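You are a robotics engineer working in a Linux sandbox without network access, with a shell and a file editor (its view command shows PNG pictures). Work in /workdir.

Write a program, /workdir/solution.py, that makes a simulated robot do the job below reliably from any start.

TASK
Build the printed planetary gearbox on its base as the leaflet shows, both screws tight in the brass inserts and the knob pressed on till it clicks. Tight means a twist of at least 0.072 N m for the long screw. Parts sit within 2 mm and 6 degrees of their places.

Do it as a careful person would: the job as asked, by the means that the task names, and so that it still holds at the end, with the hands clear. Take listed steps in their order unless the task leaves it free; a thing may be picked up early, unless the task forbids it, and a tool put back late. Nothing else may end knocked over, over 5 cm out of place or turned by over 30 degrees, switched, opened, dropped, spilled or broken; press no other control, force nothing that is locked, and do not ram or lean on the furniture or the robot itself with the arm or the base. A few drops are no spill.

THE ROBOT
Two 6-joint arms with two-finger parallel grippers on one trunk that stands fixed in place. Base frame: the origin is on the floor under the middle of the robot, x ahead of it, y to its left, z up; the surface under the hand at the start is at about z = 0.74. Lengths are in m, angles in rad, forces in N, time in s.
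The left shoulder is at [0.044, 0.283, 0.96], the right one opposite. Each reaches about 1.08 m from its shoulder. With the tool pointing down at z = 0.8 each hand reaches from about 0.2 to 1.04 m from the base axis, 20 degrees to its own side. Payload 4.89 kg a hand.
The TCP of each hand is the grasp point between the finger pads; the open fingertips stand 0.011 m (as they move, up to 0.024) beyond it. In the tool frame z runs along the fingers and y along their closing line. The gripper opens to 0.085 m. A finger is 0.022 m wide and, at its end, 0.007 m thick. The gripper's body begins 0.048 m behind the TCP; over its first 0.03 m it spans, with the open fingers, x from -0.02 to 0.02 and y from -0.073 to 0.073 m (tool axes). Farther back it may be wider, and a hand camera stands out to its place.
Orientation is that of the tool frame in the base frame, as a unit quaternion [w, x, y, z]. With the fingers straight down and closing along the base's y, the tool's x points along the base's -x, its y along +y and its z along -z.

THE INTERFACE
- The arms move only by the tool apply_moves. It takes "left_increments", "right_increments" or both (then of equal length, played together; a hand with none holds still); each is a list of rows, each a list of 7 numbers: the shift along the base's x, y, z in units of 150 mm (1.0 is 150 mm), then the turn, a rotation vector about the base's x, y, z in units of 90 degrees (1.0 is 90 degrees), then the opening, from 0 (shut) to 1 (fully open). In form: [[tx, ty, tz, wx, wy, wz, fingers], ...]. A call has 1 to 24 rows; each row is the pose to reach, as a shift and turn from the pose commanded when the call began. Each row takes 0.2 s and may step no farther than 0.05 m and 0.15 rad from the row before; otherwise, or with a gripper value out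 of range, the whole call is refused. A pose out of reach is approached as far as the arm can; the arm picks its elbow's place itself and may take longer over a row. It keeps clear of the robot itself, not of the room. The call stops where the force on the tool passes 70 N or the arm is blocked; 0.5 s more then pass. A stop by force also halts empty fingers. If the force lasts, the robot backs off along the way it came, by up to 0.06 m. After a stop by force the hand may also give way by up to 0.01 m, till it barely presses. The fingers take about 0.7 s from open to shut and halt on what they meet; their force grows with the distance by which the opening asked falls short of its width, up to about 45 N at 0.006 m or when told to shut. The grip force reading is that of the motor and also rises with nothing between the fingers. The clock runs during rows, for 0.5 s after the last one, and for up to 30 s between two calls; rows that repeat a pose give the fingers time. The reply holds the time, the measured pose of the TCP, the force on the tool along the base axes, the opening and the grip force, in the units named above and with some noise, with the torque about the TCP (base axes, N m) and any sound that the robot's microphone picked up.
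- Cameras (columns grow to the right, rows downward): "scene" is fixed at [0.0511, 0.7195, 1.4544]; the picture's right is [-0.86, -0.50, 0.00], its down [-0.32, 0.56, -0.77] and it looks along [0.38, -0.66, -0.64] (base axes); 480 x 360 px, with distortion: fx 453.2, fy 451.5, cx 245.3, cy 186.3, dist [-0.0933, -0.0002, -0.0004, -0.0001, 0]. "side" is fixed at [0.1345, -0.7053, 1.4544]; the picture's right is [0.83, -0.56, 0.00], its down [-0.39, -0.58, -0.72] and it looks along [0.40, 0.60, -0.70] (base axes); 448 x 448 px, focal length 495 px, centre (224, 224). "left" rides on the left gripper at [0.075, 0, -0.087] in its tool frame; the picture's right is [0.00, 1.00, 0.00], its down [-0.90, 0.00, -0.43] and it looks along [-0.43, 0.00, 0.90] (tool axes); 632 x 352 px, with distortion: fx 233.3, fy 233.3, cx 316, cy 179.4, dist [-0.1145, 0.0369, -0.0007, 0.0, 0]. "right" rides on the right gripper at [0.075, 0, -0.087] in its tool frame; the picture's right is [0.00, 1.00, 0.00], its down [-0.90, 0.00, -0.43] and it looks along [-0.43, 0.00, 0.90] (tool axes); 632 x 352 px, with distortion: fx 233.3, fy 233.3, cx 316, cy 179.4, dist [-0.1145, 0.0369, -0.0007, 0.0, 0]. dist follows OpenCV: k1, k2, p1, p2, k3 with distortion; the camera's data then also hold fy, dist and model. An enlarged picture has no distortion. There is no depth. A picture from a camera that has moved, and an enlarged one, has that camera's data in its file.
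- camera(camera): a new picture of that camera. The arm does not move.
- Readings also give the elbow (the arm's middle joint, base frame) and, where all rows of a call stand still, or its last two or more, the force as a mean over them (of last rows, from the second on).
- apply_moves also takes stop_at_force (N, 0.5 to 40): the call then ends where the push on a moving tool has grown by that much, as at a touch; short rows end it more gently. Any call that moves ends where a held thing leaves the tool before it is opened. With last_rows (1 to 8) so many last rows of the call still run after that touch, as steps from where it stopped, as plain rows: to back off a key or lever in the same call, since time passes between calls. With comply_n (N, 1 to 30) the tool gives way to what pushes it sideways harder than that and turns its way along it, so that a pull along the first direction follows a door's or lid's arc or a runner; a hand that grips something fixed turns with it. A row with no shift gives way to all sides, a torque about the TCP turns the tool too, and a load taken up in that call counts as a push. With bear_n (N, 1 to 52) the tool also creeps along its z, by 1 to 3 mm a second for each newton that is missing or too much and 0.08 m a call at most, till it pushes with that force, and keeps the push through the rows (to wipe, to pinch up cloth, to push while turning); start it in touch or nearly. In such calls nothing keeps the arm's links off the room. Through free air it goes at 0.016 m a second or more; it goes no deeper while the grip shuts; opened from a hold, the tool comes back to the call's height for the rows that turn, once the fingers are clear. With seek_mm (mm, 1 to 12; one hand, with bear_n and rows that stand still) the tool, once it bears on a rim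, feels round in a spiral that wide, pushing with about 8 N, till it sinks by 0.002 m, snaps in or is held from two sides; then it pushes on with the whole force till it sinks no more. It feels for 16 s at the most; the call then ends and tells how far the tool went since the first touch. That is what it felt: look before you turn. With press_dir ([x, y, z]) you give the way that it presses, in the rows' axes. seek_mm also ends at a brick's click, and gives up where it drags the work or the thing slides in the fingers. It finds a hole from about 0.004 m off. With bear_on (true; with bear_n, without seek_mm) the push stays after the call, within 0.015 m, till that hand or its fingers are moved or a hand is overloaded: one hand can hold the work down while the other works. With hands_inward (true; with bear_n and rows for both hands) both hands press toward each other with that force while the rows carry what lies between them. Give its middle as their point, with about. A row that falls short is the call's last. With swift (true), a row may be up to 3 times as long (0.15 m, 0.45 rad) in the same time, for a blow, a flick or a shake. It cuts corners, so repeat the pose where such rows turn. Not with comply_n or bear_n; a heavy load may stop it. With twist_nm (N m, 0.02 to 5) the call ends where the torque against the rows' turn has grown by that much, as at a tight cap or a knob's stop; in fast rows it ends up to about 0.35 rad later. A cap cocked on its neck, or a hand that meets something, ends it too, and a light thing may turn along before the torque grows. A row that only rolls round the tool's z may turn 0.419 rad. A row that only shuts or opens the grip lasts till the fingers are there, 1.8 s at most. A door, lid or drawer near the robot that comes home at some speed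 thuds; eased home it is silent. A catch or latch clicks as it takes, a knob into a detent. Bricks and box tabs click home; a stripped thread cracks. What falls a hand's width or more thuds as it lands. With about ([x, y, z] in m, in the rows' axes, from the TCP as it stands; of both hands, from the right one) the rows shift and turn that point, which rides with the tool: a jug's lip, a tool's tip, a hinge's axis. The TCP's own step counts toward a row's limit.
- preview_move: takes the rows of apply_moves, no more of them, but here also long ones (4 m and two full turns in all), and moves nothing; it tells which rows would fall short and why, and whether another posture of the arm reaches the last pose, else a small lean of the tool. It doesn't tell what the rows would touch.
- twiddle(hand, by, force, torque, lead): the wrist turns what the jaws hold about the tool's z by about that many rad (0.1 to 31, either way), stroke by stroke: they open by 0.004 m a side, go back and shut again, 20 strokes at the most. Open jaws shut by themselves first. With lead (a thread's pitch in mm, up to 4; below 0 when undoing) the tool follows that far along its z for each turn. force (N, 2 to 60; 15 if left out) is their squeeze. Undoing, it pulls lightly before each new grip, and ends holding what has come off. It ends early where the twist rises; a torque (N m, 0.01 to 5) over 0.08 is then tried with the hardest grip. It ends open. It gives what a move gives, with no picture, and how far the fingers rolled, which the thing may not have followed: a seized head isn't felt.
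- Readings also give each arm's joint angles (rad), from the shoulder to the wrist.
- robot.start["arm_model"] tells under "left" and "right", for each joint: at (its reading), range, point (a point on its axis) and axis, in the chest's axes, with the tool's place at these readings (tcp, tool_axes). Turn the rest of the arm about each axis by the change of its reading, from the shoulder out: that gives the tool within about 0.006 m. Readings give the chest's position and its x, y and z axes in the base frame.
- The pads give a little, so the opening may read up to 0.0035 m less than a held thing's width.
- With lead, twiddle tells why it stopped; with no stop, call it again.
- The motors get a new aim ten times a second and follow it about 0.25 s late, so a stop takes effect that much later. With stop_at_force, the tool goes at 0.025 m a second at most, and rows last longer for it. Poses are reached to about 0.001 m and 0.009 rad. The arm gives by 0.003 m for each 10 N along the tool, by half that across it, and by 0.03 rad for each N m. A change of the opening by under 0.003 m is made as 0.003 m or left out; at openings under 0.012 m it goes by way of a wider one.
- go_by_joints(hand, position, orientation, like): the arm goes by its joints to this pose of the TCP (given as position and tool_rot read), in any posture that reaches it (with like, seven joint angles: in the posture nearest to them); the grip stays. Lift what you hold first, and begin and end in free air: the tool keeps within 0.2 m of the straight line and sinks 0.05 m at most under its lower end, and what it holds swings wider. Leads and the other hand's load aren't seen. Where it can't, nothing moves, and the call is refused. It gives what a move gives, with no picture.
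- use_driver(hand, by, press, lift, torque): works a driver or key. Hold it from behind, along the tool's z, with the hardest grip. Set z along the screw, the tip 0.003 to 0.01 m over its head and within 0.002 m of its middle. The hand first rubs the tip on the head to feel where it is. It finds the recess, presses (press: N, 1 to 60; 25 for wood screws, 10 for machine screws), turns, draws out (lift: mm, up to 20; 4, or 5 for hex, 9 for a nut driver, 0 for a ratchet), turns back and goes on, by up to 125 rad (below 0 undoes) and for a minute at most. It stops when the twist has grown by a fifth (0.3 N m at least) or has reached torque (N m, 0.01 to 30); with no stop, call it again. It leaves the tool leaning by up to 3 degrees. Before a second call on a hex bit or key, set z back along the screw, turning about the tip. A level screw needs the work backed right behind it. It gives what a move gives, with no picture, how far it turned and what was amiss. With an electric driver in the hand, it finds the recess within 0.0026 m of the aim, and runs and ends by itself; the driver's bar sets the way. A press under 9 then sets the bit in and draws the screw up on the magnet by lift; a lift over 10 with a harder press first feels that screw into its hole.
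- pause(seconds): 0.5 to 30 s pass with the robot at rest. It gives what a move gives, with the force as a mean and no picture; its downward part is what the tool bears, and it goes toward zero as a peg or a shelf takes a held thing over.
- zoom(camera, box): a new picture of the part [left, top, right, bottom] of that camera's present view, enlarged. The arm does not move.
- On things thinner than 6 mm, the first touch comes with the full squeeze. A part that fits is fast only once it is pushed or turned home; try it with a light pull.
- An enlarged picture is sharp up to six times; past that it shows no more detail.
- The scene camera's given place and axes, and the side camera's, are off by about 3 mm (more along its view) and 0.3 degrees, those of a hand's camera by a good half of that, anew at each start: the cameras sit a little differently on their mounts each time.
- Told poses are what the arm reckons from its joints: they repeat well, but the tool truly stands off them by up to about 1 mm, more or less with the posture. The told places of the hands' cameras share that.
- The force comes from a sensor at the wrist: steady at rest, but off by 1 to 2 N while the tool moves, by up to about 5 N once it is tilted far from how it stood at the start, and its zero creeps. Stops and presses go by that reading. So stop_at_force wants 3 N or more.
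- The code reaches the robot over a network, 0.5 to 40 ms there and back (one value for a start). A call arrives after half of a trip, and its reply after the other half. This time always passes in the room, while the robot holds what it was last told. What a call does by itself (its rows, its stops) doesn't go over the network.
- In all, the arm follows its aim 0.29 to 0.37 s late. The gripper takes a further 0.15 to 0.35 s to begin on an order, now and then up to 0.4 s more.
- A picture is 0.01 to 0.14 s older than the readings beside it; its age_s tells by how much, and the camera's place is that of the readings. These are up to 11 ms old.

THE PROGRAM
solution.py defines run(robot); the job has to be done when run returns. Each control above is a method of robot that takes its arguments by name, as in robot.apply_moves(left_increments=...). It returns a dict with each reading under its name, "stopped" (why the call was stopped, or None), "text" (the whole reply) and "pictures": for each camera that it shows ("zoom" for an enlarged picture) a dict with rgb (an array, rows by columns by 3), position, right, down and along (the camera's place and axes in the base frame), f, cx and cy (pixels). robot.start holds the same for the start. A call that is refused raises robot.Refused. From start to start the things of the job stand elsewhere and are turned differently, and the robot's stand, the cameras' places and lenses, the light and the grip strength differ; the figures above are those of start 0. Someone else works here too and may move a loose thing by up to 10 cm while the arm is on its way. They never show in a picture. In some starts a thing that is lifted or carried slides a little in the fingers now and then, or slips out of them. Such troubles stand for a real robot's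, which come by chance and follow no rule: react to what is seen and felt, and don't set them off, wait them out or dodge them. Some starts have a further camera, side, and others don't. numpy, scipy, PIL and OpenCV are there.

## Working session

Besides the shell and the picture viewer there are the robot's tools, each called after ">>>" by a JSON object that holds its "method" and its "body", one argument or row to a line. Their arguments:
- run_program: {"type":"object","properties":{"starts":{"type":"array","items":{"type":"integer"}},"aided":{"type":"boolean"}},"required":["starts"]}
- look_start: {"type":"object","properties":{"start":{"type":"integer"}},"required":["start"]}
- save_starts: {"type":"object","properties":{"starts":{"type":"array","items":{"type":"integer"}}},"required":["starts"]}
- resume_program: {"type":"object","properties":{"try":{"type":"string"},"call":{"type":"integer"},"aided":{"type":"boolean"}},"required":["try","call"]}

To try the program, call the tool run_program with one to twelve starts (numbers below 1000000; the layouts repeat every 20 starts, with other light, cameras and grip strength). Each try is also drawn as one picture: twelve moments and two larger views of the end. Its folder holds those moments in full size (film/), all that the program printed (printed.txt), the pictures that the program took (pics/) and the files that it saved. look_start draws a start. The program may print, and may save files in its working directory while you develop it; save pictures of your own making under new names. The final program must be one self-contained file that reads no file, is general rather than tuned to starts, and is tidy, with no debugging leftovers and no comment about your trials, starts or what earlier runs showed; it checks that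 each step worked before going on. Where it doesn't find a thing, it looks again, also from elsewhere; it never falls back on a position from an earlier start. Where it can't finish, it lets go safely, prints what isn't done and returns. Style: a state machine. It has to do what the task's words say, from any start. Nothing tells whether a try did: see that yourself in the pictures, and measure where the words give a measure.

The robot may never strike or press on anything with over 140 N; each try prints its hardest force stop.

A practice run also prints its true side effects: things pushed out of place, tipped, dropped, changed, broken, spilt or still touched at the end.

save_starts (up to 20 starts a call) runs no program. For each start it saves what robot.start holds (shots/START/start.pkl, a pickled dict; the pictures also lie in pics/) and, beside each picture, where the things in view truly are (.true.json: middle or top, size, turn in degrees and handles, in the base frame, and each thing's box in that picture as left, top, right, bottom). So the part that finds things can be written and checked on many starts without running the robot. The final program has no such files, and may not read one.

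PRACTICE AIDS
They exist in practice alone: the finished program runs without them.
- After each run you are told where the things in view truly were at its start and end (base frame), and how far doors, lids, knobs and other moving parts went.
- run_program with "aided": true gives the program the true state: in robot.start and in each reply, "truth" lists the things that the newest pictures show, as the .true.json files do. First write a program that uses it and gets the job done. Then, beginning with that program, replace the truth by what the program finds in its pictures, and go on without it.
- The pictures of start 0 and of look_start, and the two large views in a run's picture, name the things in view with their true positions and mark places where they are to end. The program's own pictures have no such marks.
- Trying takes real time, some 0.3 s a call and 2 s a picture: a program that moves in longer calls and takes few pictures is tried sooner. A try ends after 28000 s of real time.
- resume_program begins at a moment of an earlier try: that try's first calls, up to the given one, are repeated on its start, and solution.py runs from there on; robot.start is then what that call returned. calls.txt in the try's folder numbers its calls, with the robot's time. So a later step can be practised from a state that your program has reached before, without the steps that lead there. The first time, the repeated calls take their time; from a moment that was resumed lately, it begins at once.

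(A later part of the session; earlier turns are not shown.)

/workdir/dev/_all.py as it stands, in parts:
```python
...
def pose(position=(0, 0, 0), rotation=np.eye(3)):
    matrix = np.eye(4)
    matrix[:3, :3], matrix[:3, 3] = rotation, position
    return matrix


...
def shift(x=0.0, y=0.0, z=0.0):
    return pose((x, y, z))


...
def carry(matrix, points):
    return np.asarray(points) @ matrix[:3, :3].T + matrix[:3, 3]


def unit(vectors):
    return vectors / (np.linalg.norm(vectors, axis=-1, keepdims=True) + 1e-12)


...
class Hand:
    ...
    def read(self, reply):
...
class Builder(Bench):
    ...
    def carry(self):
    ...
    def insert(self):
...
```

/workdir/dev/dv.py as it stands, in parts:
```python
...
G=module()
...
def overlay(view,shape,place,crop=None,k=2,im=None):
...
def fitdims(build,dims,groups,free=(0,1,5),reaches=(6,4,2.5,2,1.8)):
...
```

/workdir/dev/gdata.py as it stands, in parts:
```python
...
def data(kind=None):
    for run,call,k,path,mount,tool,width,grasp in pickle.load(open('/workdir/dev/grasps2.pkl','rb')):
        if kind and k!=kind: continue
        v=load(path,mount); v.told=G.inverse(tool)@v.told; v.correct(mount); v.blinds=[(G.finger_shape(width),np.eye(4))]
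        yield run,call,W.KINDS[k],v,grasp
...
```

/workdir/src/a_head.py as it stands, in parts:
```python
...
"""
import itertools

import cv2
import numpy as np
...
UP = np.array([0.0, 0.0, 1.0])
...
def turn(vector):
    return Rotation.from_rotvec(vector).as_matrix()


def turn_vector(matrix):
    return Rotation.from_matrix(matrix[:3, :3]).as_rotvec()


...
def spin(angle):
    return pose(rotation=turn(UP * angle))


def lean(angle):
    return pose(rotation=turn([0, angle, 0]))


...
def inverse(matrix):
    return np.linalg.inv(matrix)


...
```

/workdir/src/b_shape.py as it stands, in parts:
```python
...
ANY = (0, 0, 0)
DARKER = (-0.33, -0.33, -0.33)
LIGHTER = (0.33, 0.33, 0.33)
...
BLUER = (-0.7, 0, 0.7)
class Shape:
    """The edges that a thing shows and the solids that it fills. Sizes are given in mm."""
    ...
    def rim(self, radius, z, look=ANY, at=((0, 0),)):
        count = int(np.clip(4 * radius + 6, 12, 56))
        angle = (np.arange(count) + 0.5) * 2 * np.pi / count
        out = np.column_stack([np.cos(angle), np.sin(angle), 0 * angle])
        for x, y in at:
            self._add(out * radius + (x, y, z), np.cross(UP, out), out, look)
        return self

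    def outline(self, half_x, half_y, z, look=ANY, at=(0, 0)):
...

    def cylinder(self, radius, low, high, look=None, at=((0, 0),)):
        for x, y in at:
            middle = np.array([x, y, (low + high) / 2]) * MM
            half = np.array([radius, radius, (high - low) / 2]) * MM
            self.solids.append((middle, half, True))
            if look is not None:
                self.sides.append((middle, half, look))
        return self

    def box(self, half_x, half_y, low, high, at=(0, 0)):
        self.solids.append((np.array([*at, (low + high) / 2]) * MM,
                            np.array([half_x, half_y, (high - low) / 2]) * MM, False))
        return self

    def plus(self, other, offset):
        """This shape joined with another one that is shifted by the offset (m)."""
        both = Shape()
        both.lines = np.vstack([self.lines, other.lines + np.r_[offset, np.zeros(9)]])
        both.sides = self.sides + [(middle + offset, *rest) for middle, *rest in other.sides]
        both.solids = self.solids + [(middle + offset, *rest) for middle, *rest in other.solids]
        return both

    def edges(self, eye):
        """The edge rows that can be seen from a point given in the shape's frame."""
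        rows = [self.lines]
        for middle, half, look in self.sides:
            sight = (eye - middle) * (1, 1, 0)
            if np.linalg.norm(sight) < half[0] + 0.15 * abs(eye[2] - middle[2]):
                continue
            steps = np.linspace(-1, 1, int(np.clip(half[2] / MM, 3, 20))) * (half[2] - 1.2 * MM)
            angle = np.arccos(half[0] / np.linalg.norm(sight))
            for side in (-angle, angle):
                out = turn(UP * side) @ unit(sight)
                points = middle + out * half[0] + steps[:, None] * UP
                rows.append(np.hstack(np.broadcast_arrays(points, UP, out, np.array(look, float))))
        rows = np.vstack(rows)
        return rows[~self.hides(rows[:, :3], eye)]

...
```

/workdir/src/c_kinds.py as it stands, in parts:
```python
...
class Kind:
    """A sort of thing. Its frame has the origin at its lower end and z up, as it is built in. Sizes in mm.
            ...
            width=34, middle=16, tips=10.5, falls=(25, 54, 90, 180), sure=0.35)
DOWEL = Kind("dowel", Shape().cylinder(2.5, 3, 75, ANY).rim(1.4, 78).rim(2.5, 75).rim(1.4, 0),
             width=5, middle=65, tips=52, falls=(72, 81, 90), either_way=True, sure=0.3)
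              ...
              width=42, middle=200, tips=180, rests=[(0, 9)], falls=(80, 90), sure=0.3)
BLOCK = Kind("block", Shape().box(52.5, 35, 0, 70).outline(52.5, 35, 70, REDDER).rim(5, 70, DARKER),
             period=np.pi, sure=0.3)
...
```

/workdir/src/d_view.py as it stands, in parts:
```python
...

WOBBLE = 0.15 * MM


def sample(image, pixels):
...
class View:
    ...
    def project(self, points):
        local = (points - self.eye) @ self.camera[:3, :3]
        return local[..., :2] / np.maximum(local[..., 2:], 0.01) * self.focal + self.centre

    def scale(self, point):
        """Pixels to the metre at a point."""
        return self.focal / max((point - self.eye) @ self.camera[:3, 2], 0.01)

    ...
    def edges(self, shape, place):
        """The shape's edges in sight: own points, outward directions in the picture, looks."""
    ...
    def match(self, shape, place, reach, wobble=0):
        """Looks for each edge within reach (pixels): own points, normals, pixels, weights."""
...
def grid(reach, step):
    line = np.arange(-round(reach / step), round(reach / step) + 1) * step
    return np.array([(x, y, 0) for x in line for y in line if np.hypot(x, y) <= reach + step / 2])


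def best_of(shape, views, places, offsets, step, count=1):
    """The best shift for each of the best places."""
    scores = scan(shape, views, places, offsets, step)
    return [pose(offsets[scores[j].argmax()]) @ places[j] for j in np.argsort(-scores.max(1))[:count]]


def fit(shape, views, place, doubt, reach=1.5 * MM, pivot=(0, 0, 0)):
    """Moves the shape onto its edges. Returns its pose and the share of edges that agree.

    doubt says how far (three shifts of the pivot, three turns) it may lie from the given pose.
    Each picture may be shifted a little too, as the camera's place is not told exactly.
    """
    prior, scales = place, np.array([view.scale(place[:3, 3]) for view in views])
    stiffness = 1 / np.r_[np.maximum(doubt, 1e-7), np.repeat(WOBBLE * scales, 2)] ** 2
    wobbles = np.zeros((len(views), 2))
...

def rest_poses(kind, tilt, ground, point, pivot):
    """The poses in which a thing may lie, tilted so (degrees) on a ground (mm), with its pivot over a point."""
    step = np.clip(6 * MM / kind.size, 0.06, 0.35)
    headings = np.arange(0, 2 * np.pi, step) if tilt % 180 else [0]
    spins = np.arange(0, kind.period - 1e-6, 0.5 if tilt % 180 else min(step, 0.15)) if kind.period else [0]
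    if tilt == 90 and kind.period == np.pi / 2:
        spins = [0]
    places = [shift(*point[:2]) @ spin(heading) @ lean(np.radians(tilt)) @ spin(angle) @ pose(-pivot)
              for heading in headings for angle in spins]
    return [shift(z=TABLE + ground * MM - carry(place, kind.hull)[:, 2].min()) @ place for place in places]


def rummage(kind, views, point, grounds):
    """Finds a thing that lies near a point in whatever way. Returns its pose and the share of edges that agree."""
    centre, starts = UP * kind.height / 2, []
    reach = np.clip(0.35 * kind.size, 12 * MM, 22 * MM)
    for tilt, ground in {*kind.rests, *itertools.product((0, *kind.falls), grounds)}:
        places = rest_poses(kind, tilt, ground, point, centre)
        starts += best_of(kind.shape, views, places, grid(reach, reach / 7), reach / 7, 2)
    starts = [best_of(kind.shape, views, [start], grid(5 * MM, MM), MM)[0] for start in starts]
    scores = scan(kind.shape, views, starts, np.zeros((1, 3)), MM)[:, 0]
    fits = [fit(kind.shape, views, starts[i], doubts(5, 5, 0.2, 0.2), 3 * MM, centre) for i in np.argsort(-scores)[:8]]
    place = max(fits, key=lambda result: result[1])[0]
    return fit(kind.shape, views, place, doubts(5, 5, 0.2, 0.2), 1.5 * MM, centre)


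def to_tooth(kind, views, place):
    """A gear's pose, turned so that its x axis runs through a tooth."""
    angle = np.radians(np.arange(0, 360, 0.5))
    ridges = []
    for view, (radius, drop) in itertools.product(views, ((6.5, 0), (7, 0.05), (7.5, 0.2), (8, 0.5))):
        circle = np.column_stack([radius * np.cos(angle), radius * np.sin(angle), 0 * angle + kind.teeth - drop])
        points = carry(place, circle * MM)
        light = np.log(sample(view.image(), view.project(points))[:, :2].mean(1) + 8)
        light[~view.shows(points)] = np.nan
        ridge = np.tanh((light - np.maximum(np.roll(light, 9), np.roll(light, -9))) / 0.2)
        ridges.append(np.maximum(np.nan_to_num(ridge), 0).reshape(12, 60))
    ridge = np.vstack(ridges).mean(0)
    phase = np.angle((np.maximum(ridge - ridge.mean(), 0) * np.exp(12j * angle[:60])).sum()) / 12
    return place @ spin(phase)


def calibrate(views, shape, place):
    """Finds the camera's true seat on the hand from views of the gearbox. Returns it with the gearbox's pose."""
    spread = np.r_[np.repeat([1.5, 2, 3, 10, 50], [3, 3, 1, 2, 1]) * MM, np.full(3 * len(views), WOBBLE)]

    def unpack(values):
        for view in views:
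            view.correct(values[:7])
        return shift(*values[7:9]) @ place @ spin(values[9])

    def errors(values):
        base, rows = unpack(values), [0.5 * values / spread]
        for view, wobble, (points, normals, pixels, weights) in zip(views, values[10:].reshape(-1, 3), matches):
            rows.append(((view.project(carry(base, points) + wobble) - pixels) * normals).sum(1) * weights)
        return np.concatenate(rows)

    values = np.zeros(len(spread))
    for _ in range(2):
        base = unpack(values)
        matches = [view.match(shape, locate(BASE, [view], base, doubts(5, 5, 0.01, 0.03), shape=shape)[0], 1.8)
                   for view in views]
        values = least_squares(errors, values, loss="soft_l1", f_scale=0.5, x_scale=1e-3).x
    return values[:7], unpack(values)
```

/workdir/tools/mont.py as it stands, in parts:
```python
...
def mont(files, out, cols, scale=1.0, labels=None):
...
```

View /workdir/v/a.jpg

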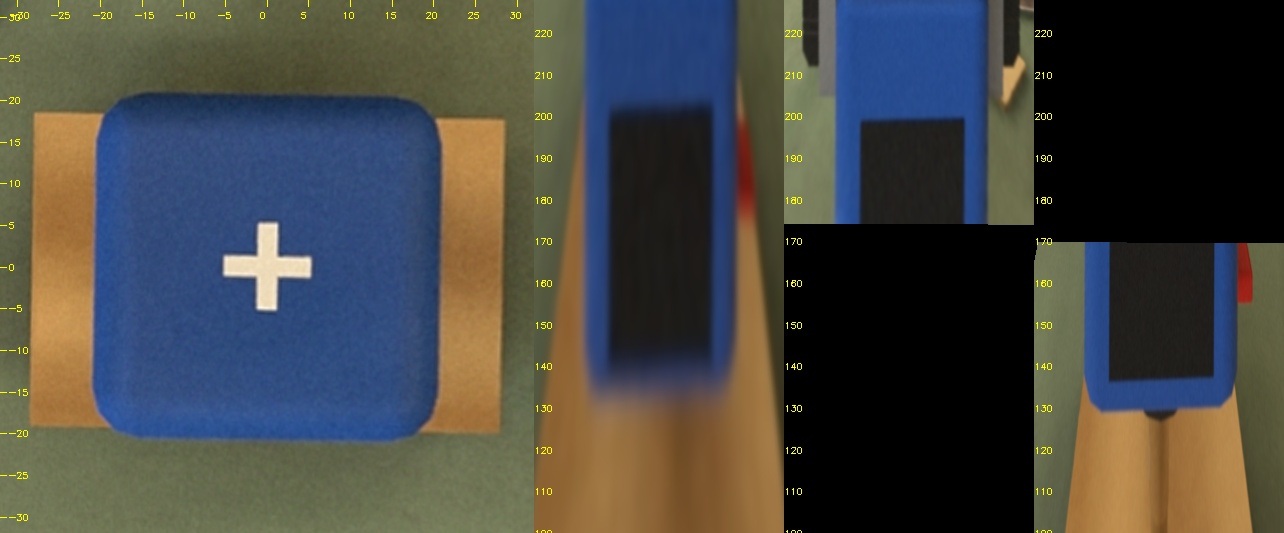

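```bash
cd /workdir; rm -rf dev/src_022; cp -r src dev/src_022; python3 - <<'E'
import re
def sub(path,old,new,count=1):
    s=open(path).read(); assert s.count(old)>=1,(path,old); open(path,'w').write(s.replace(old,new,count))
sub('src/b_shape.py','''    def cylinder(self, radius''','''    def panel(self, x, half_y, low, high, look):
        """A rectangle on an upright face."""
        flat = Shape().outline((high - low) / 2, half_y, x, look, ((low + high) / 2, 0))
        self.lines = np.vstack([self.lines, flat.lines[:, [2, 1, 0, 5, 4, 3, 8, 7, 6, 9, 10, 11]]])
        return self

    def cylinder(self, radius''')
E
cat > /tmp/c.py <<'E'
import sys; sys.path.insert(0,'/workdir/dev')
from gdata import *
MM=1e-3
D={(r,c):(v,g) for r,c,k,v,g in data('driver')}
def proj(g):
    y=np.array([0,np.sign(g[1,1]),0]); z=G.unit(g[:3,2]*(1,0,1)); mid=G.carry(g,G.DRIVER.middle)*(1,0,1)
    return G.pose(mid,np.column_stack([np.cross(y,z),y,z]))@G.pose(-G.DRIVER.middle)
def build(w,z0,z1,zr,r1,r2,zs):
    return (G.Shape().box(21,21,125,222).box(16,16,222,226).cylinder(12,98,125).cylinder(r2,zs,98,G.ANY).cylinder(r1,zr,zs,G.ANY).rim(r1,zr)
      .outline(5.1,1.15,226,G.LIGHTER).outline(1.15,5.1,226,G.LIGHTER).panel(21.1,w,z0,z1,G.DARKER).panel(-21.1,w,z0,z1,G.DARKER))
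for groups in ([('022_start44',501,502),('022_start44',510,511)],[('022_start45',570,571),('022_start45',579,580)]):
    gs=[([D[r,a][0],D[r,b][0]],proj(D[r,a][1])) for r,a,b in groups]
    dims,places=fitdims(build,(13,130.5,196,12,3.0,3.4,30),gs,free=(1,3))
    print(dims,[((p-g[1])[:3,3]*1e3).round(2) for p,g in zip(places,gs)], gs[0][1][:3,2])
ims=[overlay(v,build(*dims),p,k=1) for (vs,_),p in zip(gs,places) for v in vs]
mont(ims,'/workdir/v/a.jpg',2)
E
python3 /tmp/c.py
```

```text
[ 12.7941 130.7335 195.8983  13.8966   3.0031   3.4055  30.0031] [array([ 0.  , -0.46,  0.  ]), array([ 0.  , -0.51,  0.  ])] [ 0.  0. -1.]
[ 13.0997 130.542  195.8598  13.3542   3.1077   3.4829  30.0031] [array([ 0.  , -1.46,  0.  ]), array([0.  , 0.27, 0.  ])] [ 0.0083  0.     -1.    ]
```

View /workdir/v/a.jpg

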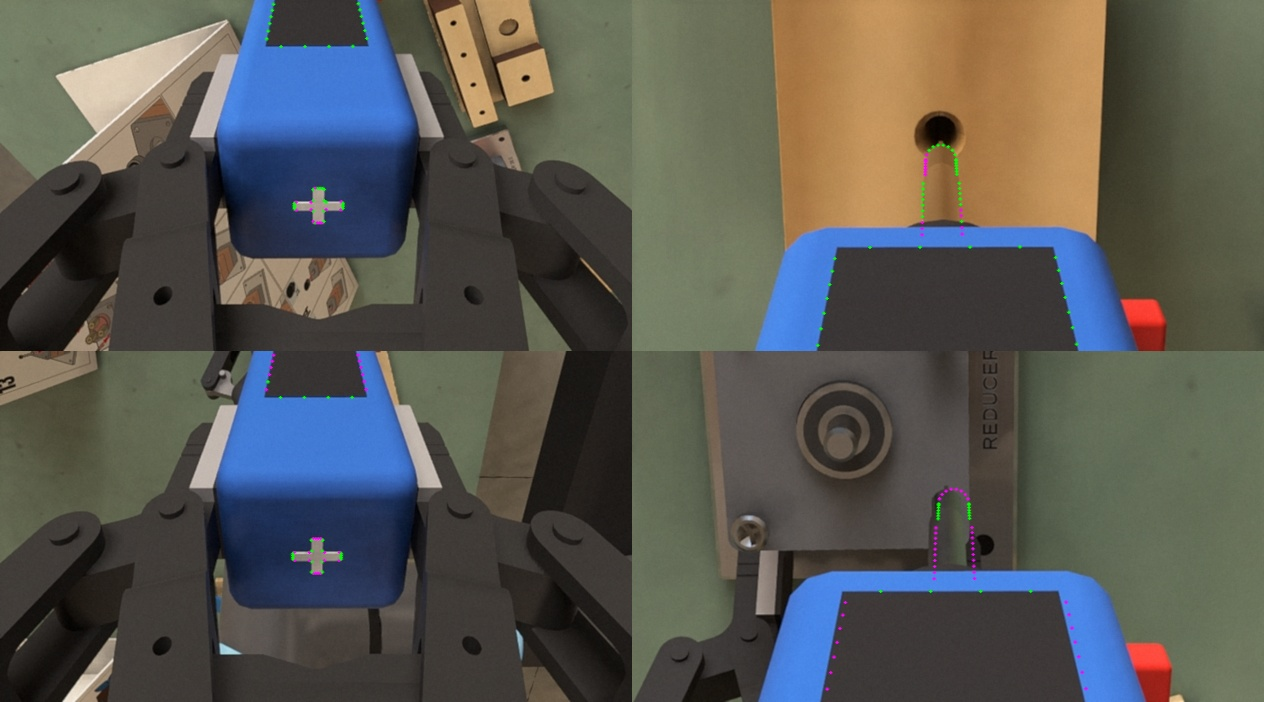

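```bash
cd /workdir; cat > tools/ed.py <<'E'
def sub(path,old,new,count=1):
    path='/workdir/src/'+path if '/' not in path else path
    s=open(path).read(); assert s.count(old)>=1,(path,old); assert count!=1 or s.count(old)==1,('many',path,old); open(path,'w').write(s.replace(old,new))
def between(path,a,b,new):
    """replace from the start of a up to (not including) b; b None = end"""
    path='/workdir/src/'+path if '/' not in path else path
    s=open(path).read(); assert s.count(a)==1,(path,a,s.count(a)); i=s.index(a); j=s.index(b,i+1) if b else len(s); open(path,'w').write(s[:i]+new+s[j:])
E
python3 - <<'E'
import sys; sys.path.insert(0,'tools')
from ed import *
sub('a_head.py','import itertools\n','import itertools\nfrom typing import NamedTuple\n')
sub('b_shape.py','int(np.clip(half[2] / MM, 3, 20))','int(np.clip(half[2] / MM, 3, 14))')
between('c_kinds.py','DOWEL = Kind','BLOCK = Kind','''DOWEL = Kind("dowel", Shape().cylinder(2.5, 1.5, 76.5, ANY).cylinder(1.4, 0, 78).rim(2.5, 1.5).rim(2.5, 76.5)
             .rim(1.4, 0).rim(1.4, 78),
             width=5, middle=65, tips=52, falls=(72, 81, 90), either_way=True, sure=0.4)
SCREW_HEAD = (Shape().cylinder(4.5, 61, 64, ANY).cylinder(3.6, 64, 65).rim(4.5, 61).rim(4.5, 64)
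              .rim(3.6, 65).rim(2.75, 65))
SCREW = Kind("screw", SCREW_HEAD.plus(Shape().cylinder(2.6, 0, 61, ANY).rim(2.5, 0), 0 * UP),
             width=9, middle=62.5, tips=58, falls=(70, 79, 88, 97, 106), sure=0.35)
DRIVER = Kind("driver", Shape().box(21, 21, 123, 222).box(16, 16, 222, 226).cylinder(12, 98, 123)
              .cylinder(3.45, 30, 98, ANY).cylinder(3.05, 13.6, 30, ANY).cylinder(1.5, 9, 13.6).rim(3.05, 13.6)
              .outline(5.1, 1.15, 226, LIGHTER).outline(1.15, 5.1, 226, LIGHTER).outline(20.8, 20.8, 221, BLUER)
              .panel(21.1, 12.9, 130.6, 195.9, DARKER).panel(-21.1, 12.9, 130.6, 195.9, DARKER),
              (226, [("blue", 7, 18, 1), ("blue", 0, 2, -0.5)]), np.pi,
              width=42, middle=200, tips=180, rests=[(0, 9)], falls=(80, 90), sure=0.4)
''')
between('d_view.py','def fit(shape','def rest_poses','''class Fit(NamedTuple):
    """A pose, with the share and the number of edges by which the pictures bear it out."""
    place: np.ndarray
    share: float = 0.0
    count: int = 0

    @property
    def evidence(self):
        return (self.share - CHANCE) * self.count

    def beats(self, other, margin=0.06):
        return self.evidence > other.evidence + margin * other.count


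def best_fit(fits):
    return max(fits, key=lambda found: found.evidence)


def fit(shape, views, place, doubt, reach=1.5 * MM, pivot=(0, 0, 0), axes=np.eye(3)):
    """Moves the shape onto its edges.

    doubt says how far (three shifts of the pivot, three turns, in the axes) it may lie from the given pose.
    Each picture may be shifted a little too, as the camera's place is not told exactly.
    """
    prior, scales = place, np.array([view.scale(place[:3, 3]) for view in views])
    stiffness = np.diag(1 / np.r_[np.maximum(doubt, 1e-6), np.repeat(WOBBLE * scales, 2)] ** 2)
    stiffness[:6, :6] = np.kron(np.eye(2), axes) @ stiffness[:6, :6] @ np.kron(np.eye(2), axes.T)
    wobbles = np.zeros((len(views), 2))
    for fraction in (1, 0.6, 0.35, 0.2, 0.1, 0):
        reaches = np.maximum(fraction * reach * scales, 1.8)
        matches = [view.match(shape, place, r, wobble) for view, r, wobble in zip(views, reaches, wobbles)]
        for _ in range(3):
            centre, agree = carry(place, pivot), []
            away = np.r_[centre - carry(prior, pivot), turn_vector(place @ inverse(prior)), wobbles.ravel()]
            normal, pull = stiffness.copy(), stiffness @ away
            for i, (view, (points, normals, pixels, weights)) in enumerate(zip(views, matches)):
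                world = carry(place, points)
                seen = view.project(world)
                errors = ((seen + wobbles[i] - pixels) * normals).sum(1)
                slopes = ((view.project(world + np.eye(3)[:, None] * 1e-5) - seen) * normals).sum(2).T / 1e-5
                slopes = np.hstack([slopes, np.cross(world - centre, slopes), np.kron(np.eye(len(views))[i], normals)])
                agree.append(weights * (np.abs(errors) < np.clip(0.15 * MM * scales[i], 0.6, 1.5)))
                weights = weights / (1 + (errors / (0.3 * reaches[i])) ** 2) ** 2
                normal += slopes.T @ (slopes * weights[:, None])
                pull += slopes.T @ (errors * weights)
            change = -np.linalg.solve(normal, pull)
            place = pose(centre + change[:3], turn(change[3:6])) @ pose(-centre) @ place
            wobbles += change[6:].reshape(-1, 2)
    agree = np.concatenate(agree)
    count = max(len(agree), 20)
    return Fit(place, agree.sum() / count, count)


def doubts(level=0.0, height=0.0, tilt=0.0, yaw=0.0):
    return np.array([level * MM, level * MM, height * MM, tilt, tilt, yaw])


def locate(kind, views, place, doubt, reach=6 * MM, shape=None):
    """Fits a thing at a pose, or at the place within reach of it that clearly suits the pictures better."""
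    shape = shape or kind.shape
    span = min(kind.period / 2, 2 * doubt[5])
    places = [place @ spin(angle) for angle in np.linspace(-span, span, 1 + 2 * int(span / 0.07))]
    step = max(reach / 8, 0.6 * MM)
    there, *others = (fit(shape, views, start, doubt, 1.5 * step, kind.middle)
                      for start in [place, *best_of(shape, views, places, grid(reach, step), step, 2)])
    return best_fit(others) if best_fit(others).beats(there, 0.03) else there


def fit_held(kind, views, tool, grasp):
    """Fits a thing in the fingers. Returns the fit and whether it has clearly slid or turned from the grasp."""
    axes, held = tool[:3, :3], tool @ grasp
    grip = tool @ pose(carry(grasp, kind.middle))

    def refit(start, slide, turning):
        doubt = np.array([0.4 * MM, 0.5 * MM, slide, 0.012, turning, 0.05 * (kind.period > 0)])
        return fit(kind.shape, views, start, doubt, MM + kind.height / 80, kind.middle, axes)

    slides = np.outer(np.arange(-12, 17) * MM, unit(UP @ axes * (-1, 0, -1)) @ axes.T)
    firm = refit(held, 0.4 * MM, 0.015 if kind.stands else 0.004)
    moved = best_fit(refit(start, 2 * MM, 0.04) for start in [held, *best_of(kind.shape, views, [held], slides, MM)])
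    if max(firm.share, moved.share) < 1.2 * kind.sure:
        places = [grip @ lean(angle) @ inverse(grip) @ held for angle in np.arange(-0.5, 0.51, MM / kind.size)]
        if kind.stands:
            slides = np.array([(x, 0, z) for x in range(-7, 8) for z in range(-8, 15)]) * MM @ axes.T
        turned = best_fit(refit(start, 2 * MM, 0.04) for start in best_of(kind.shape, views, places, slides, MM, 4))
        moved = turned if turned.beats(moved, 0.1) else moved
    return (moved, True) if moved.beats(firm, 0.1) else (firm, False)


''')
sub('d_view.py','WOBBLE = 0.15 * MM\n','WOBBLE = 0.15 * MM\nCHANCE = 0.25   # the share of edges that agree with a picture by chance\n')
between('d_view.py','def rummage','def to_tooth','''def rummage(kind, views, point, grounds):
    """Finds a thing that lies near a point in whatever way, on one of the grounds (mm over the table)."""
    centre, fits, doubt = UP * kind.height / 2, [], doubts(5, 3, 0.2, 0.2)
    reach = np.clip(0.35 * kind.size, 12 * MM, 22 * MM)
    for tilt, ground in {*kind.rests, *itertools.product((0, *kind.falls), grounds)}:
        places = rest_poses(kind, tilt, ground, point, centre)
        for start in best_of(kind.shape, views, places, grid(reach, reach / 7), reach / 7, 2):
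            start = best_of(kind.shape, views, [start], grid(4 * MM, MM), MM)[0]
            fits.append(fit(kind.shape, views, start, doubt, 3 * MM, centre))
    return fit(kind.shape, views, best_fit(fits).place, doubt, 1.5 * MM, centre)


''')
sub('d_view.py','shape=shape)[0], 1.8)','shape=shape).place, 1.8)')
E
cat > /tmp/c.py <<'E'
import sys; sys.path.insert(0,'/workdir/dev')
from gdata import *
import collections,time
S=collections.defaultdict(list); t=time.time()
L=list(data()); 
for i,(run,call,k,v,g) in enumerate(L):
    vs=[v]
    if k.name=='driver':
        if L[i-1][2].name!='driver' or L[i-1][1]!=call-1: continue
        vs=[L[i-1][3],v]
    tool=G.DOWN
    for u in vs:
        if not hasattr(u,'done'): u.camera=tool@u.camera; u.eye=u.camera[:3,3]; u.blinds=[(s,tool@p) for s,p in u.blinds]; u.done=1
    f,moved=G.fit_held(k,vs,tool,g); q=G.inverse(tool)@f.place
    d=(q-g)[:3,3]*1e3; dm=(G.carry(q,k.middle)-G.carry(g,k.middle))*1e3
    if moved or f.share<k.sure or k.name=='driver': print(run,call,k.name,'%.2f n%d'%(f.share,f.count),moved,'end',d.round(1),'mid',dm.round(1),'rot',np.degrees(G.turn_vector(q@G.inverse(g))).round(1))
    else: S[k.name].append(np.r_[f.share,f.count,d])
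for k,a in S.items():
    a=np.array(a); print('%-15s n %3d share min %.2f p10 %.2f med %.2f cnt %d'%(k,len(a),a[:,0].min(),np.percentile(a[:,0],10),np.median(a[:,0]),np.median(a[:,1])),'mean',a[:,2:].mean(0).round(2),'sd',a[:,2:].std(0).round(2))
print(time.time()-t)
E
python3 /tmp/c.py
```

```text
017_start7 177 dowel 0.87 n29 True end [-0.5  0.  -0.1] mid [-0.  -0.  -0.1] rot [-0.  -0.4 -0. ]
018_start0 153 dowel 0.89 n29 True end [-0.  -0.  -1.1] mid [-0.1 -0.  -1.1] rot [ 0.   0.1 -0. ]
018_start2 446 screw 0.73 n96 True end [-0.8 -0.  -0.1] mid [ 0.   0.  -0.1] rot [ 0.  -0.7 -0. ]
018_start4 148 dowel 0.79 n29 True end [-0.5 -0.  -0.1] mid [-0.   0.  -0.1] rot [ 0.1 -0.4  0. ]
018_start7 279 dowel 0.81 n28 True end [-0.5  0.  -0.1] mid [-0.   0.  -0.1] rot [ 0.  -0.4 -0. ]
018_start7 304 dowel 0.79 n28 True end [-0.5 -0.  -0.1] mid [-0.  -0.  -0.1] rot [ 0.  -0.4  0. ]
020_start2 180 dowel 0.84 n28 True end [-0.5  0.1  0.1] mid [-0.  -0.2  0.2] rot [-0.2 -0.5  0. ]
020_start20 63 dowel 0.82 n29 True end [ 0.1 -0.  -1.3] mid [-0.1  0.  -1.3] rot [0.1 0.2 0. ]
020_start8 183 dowel 0.78 n29 True end [-0.5  0.  -0.1] mid [-0.   0.  -0.1] rot [-0.  -0.4 -0. ]
020_start8 405 ring 0.92 n170 True end [-0.1 -0.   9.7] mid [0.1 0.1 9.7] rot [ 0.6 -0.8 -0.2]
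022_start40 245 middle carrier 0.62 n76 True end [0.  0.2 1.9] mid [0.3 0.2 2.3] rot [-0.   1.5 -0.3]
022_start40 297 middle carrier 0.71 n62 True end [-0.3  0.6  1.9] mid [0.1 0.4 2.2] rot [0.1 1.6 1. ]
022_start41 90 output carrier 0.22 n174 False end [0.1 0.1 0.1] mid [0.  0.2 0.1] rot [0.2 0.1 0.9]
022_start41 92 output carrier 0.53 n177 True end [0.4 0.4 1.9] mid [-0.3  0.6  2. ] rot [ 0.8  2.  -0.1]
022_start41 183 dowel 0.69 n36 True end [-0.   0.8  2.6] mid [-0.   0.7  2.6] rot [-0. -0.  0.]
022_start41 185 dowel 0.79 n36 True end [-0.1  0.7  2.6] mid [-0.   0.7  2.6] rot [-0.  -0.1 -0. ]
022_start41 205 dowel 0.59 n38 True end [-0.5  0.9  1.6] mid [-0.   0.7  1.6] rot [-0.2 -0.4 -0. ]
022_start42 536 screw 0.69 n96 True end [-0.3 -0.4  1.7] mid [0.1 0.2 1.7] rot [ 0.6 -0.4  0. ]
022_start42 538 screw 0.58 n96 True end [-0.4 -0.1  1.7] mid [0.1 0.3 1.7] rot [ 0.3 -0.4  0. ]
022_start42 553 screw 0.44 n96 True end [0.  0.3 3.1] mid [0.  0.2 3.1] rot [-0.1  0.  -0. ]
022_start42 578 screw 0.68 n96 True end [-0.5 -0.   1.4] mid [0.1 0.2 1.4] rot [ 0.2 -0.6  0. ]
022_start42 580 screw 0.34 n96 False end [0.2 0.  0. ] mid [0.1 0.2 0. ] rot [0.2 0.1 0. ]
022_start42 598 screw 0.56 n96 True end [-0.6  0.6  1.3] mid [0.  0.2 1.3] rot [-0.4 -0.6  0. ]
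022_start44 196 dowel 0.87 n31 True end [-0.3  0.4  0.3] mid [-0.   0.3  0.3] rot [-0.  -0.2 -0. ]
022_start44 349 sun gear 0.74 n27 True end [-0.   0.2 -0.8] mid [ 0.   0.3 -0.8] rot [ 0.1 -0.  -0. ]
022_start44 351 sun gear 0.85 n27 True end [ 0.   0.3 -0.8] mid [ 0.   0.3 -0.8] rot [-0.  0. -0.]
022_start44 502 driver 0.60 n106 False end [-0.2 -0.5  0. ] mid [0.  0.5 0. ] rot [ 0.3 -0.1  0.4]
022_start44 511 driver 0.63 n110 False end [-0.1 -0.5  0.1] mid [0.1 0.5 0.1] rot [ 0.3 -0.1  0.3]
022_start44 520 driver 0.25 n112 True end [ 3.1 -2.1 -1. ] mid [ 0.  -0.4 -1. ] rot [0.5 0.8 5.3]
022_start45 221 middle carrier 0.64 n179 True end [-2.3 -0.6 -0.2] mid [ 0.  -0.5  0. ] rot [ 0.6 -8.   0.3]
022_start45 343 planet 0.05 n46 False end [-0.   0.1 -0. ] mid [-0.1  0.1 -0. ] rot [0. 0. 0.]
022_start45 346 planet 0.10 n46 False end [0.1 0.1 0.1] mid [0.1 0.1 0.1] rot [ 0.  -0.1 -0. ]
022_start45 349 planet 0.12 n46 False end [0.1 0.2 0.1] mid [0.1 0.2 0.1] rot [ 0.  -0.1  0. ]
022_start45 379 planet 0.43 n50 False end [ 0.1 -0.4  0. ] mid [ 0.1 -0.4  0. ] rot [-0.1 -0.   0. ]
022_start45 571 driver 0.62 n108 False end [ 0.2 -1.8 -0.2] mid [ 0.1 -0.4 -0.2] rot [ 0.4  0.  -0.3]
022_start45 580 driver 0.61 n108 False end [ 0.2 -1.7 -0.3] mid [ 0.1 -0.4 -0.3] rot [0.4 0.  0.4]
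022_start45 590 driver 0.56 n108 False end [ 0.2 -1.1 -0.3] mid [ 0.1 -0.4 -0.3] rot [0.2 0.  0.4]
022_start45 601 driver 0.37 n108 False end [1.9 0.1 0. ] mid [ 0.4 -0.3  0. ] rot [-0.1  0.4  1.2]
022_start48 70 bearing 0.94 n154 True end [-0.4 -0.1 -0.7] mid [ 0.1 -0.1 -0.7] rot [ 0.4 -4.8 -0. ]
022_start48 221 planet 0.48 n46 False end [ 0.3 -0.2  0.1] mid [ 0.3 -0.2  0.1] rot [-0.  -0.2  0. ]
022_start48 283 dowel 0.72 n28 True end [-0.2  0.1  0.7] mid [ 0.  -0.1  0.7] rot [-0.2 -0.2 -0. ]
022_start48 285 dowel 0.89 n28 True end [-0.2  0.1  0.6] mid [ 0.  -0.1  0.6] rot [-0.2 -0.2 -0. ]
022_start48 333 dowel 0.77 n31 True end [-0.   0.2  7.2] mid [ 0.  -0.1  7.2] rot [-0.2 -0.  -0. ]
022_start48 349 dowel 0.85 n31 True end [0.8 0.1 6.9] mid [ 0.  -0.1  6.9] rot [-0.2  0.7 -0. ]
022_start48 363 dowel 0.70 n40 True end [-0.5  0.1 11.7] mid [ 0.  -0.1 11.7] rot [-0.2 -0.4 -0. ]
022_start51 174 dowel 0.74 n30 True end [ 0.1  0.1 -1.4] mid [-0.  -0.1 -1.4] rot [-0.2  0.1 -0. ]
022_start51 176 dowel 0.63 n30 True end [ 0.   0.2 -1.6] mid [ 0.  -0.1 -1.6] rot [-0.3  0.   0. ]
022_start51 181 dowel 0.63 n30 True end [ 0.1  0.2 -1.5] mid [ 0.  -0.1 -1.5] rot [-0.3  0.1  0. ]
022_start51 196 dowel 0.71 n34 True end [0.1 0.2 6.6] mid [ 0.  -0.2  6.6] rot [-0.3  0.1 -0. ]
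bearing         n  45 share min 0.89 p10 0.93 med 0.97 cnt 156 mean [ 0.03  0.07 -0.05] sd [0.16 0.3  0.15]
output carrier  n  26 share min 0.56 p10 0.69 med 0.76 cnt 175 mean [-0.08  0.04  0.03] sd [0.15 0.25 0.18]
planet          n 112 share min 0.57 p10 0.71 med 0.79 cnt 46 mean [ 0.06  0.06 -0.  ] sd [0.14 0.27 0.12]
dowel           n  39 share min 0.47 p10 0.68 med 0.76 cnt 29 mean [-0.18  0.07  0.  ] sd [0.17 0.27 0.1 ]
ring            n  36 share min 0.81 p10 0.83 med 0.88 cnt 170 mean [0.05 0.04 0.04] sd [0.15 0.21 0.09]
middle carrier  n  26 share min 0.52 p10 0.61 med 0.70 cnt 173 mean [-0.04 -0.08  0.05] sd [0.14 0.35 0.11]
sun gear        n   6 share min 0.58 p10 0.61 med 0.70 cnt 27 mean [-0.1   0.05 -0.02] sd [0.09 0.24 0.04]
cover           n  10 share min 0.85 p10 0.86 med 0.90 cnt 162 mean [-0.03  0.02 -0.09] sd [0.11 0.28 0.11]
screw           n  15 share min 0.54 p10 0.58 med 0.64 cnt 94 mean [-0.07  0.16  0.02] sd [0.17 0.17 0.14]
knob            n   2 share min 0.64 p10 0.64 med 0.65 cnt 68 mean [ 0.03 -0.01 -0.05] sd [0.04 0.01 0.07]
47.23440146446228
```

```bash
cd /workdir; cat > /tmp/d.py <<'E'
import sys; sys.path.insert(0,'/workdir/dev')
from gdata import *
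MM=1e-3
L={(r,c):(k,v,g) for r,c,k,v,g in data('driver')}
ims=[]
for run,c in (('022_start45',590),('022_start45',601),('022_start44',520)):
    k,v,g=L[run,c]; vs=[L[run,c-1][1],v]; tool=G.DOWN
    for u in vs: u.camera=tool@u.camera; u.eye=u.camera[:3,3]; u.blinds=[(s,tool@p) for s,p in u.blinds]
    f,m=G.fit_held(k,vs,tool,g)
    for dz in (0,3):
      for reach in (2,4,7):
        f2=G.fit(k.shape,vs,G.shift(z=dz*MM)@tool@g,np.array([1*MM,1*MM,3*MM,0.02,0.04,0.1]),reach*MM,k.middle)
        q=G.inverse(tool)@f2.place; print(run,c,dz,reach,'%.2f'%f2.share,((q-g)[:3,3]*1e3).round(1),((G.carry(q,k.middle)-G.carry(g,k.middle))*1e3).round(1),np.degrees(G.turn_vector(q@G.inverse(g))).round(1))
    ims+=[overlay(u,k.shape,f.place,k=1) for u in vs]
mont(ims,'/workdir/v/a.jpg',2)
E
python3 /tmp/d.py
```

```text
022_start45 590 0 2 0.58 [ 0.3 -1.2 -0.7] [ 0.5 -0.4 -0.7] [ 0.2 -0.1  0.4]
022_start45 590 0 4 0.62 [ 0.4 -1.2 -1.1] [ 1.  -0.4 -1.1] [ 0.2 -0.2  0.1]
022_start45 590 0 7 0.62 [ 0.4 -1.1 -1.1] [ 1.  -0.4 -1.1] [ 0.2 -0.2  0.1]
022_start45 590 3 2 0.49 [ 0.8 -1.2 -2.4] [ 0.9 -0.4 -2.4] [ 0.2 -0.   0.2]
022_start45 590 3 4 0.49 [ 0.8 -1.2 -2.4] [ 0.9 -0.4 -2.4] [ 0.2 -0.   0.2]
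022_start45 590 3 7 0.49 [ 0.8 -1.1 -2.4] [ 0.9 -0.4 -2.4] [ 0.2 -0.   0.2]
022_start45 601 0 2 0.42 [ 2.1  0.1 -0.4] [ 0.6 -0.4 -0.4] [-0.1  0.4  1.1]
022_start45 601 0 4 0.61 [ 2.9  0.1 -3.7] [ 2.7 -0.5 -3.7] [-0.2  0.1 -0.1]
022_start45 601 0 7 0.62 [ 2.9  0.1 -3.7] [ 2.7 -0.5 -3.7] [-0.2  0.  -0.1]
022_start45 601 3 2 0.34 [ 2.   0.1 -2.8] [ 0.2 -0.6 -2.8] [-0.2  0.5  1.7]
022_start45 601 3 4 0.62 [ 2.9  0.1 -3.7] [ 2.7 -0.5 -3.7] [-0.2  0.  -0.1]
022_start45 601 3 7 0.61 [ 2.9  0.1 -3.7] [ 2.7 -0.5 -3.7] [-0.2  0.  -0.1]
022_start44 520 0 2 0.33 [ 0.9  0.  -0.9] [-0.3 -0.3 -0.9] [-0.1  0.4  2.8]
022_start44 520 0 4 0.25 [ 4.  -2.2 -1.3] [ 0.4 -0.5 -1.2] [0.5 1.  5.9]
022_start44 520 0 7 0.24 [ 5.1 -2.1 -1.5] [ 0.7 -0.4 -1.4] [0.5 1.2 5.8]
022_start44 520 3 2 0.13 [ 0.9 -0.1 -4.5] [ 0.  -0.3 -4.5] [-0.   0.3  2.6]
022_start44 520 3 4 0.26 [ 2.9 -2.3 -1.1] [ 0.1 -0.6 -1. ] [0.5 0.8 5.8]
022_start44 520 3 7 0.23 [ 5.1 -2.1 -1.5] [ 0.8 -0.6 -1.4] [0.5 1.2 6.1]
```

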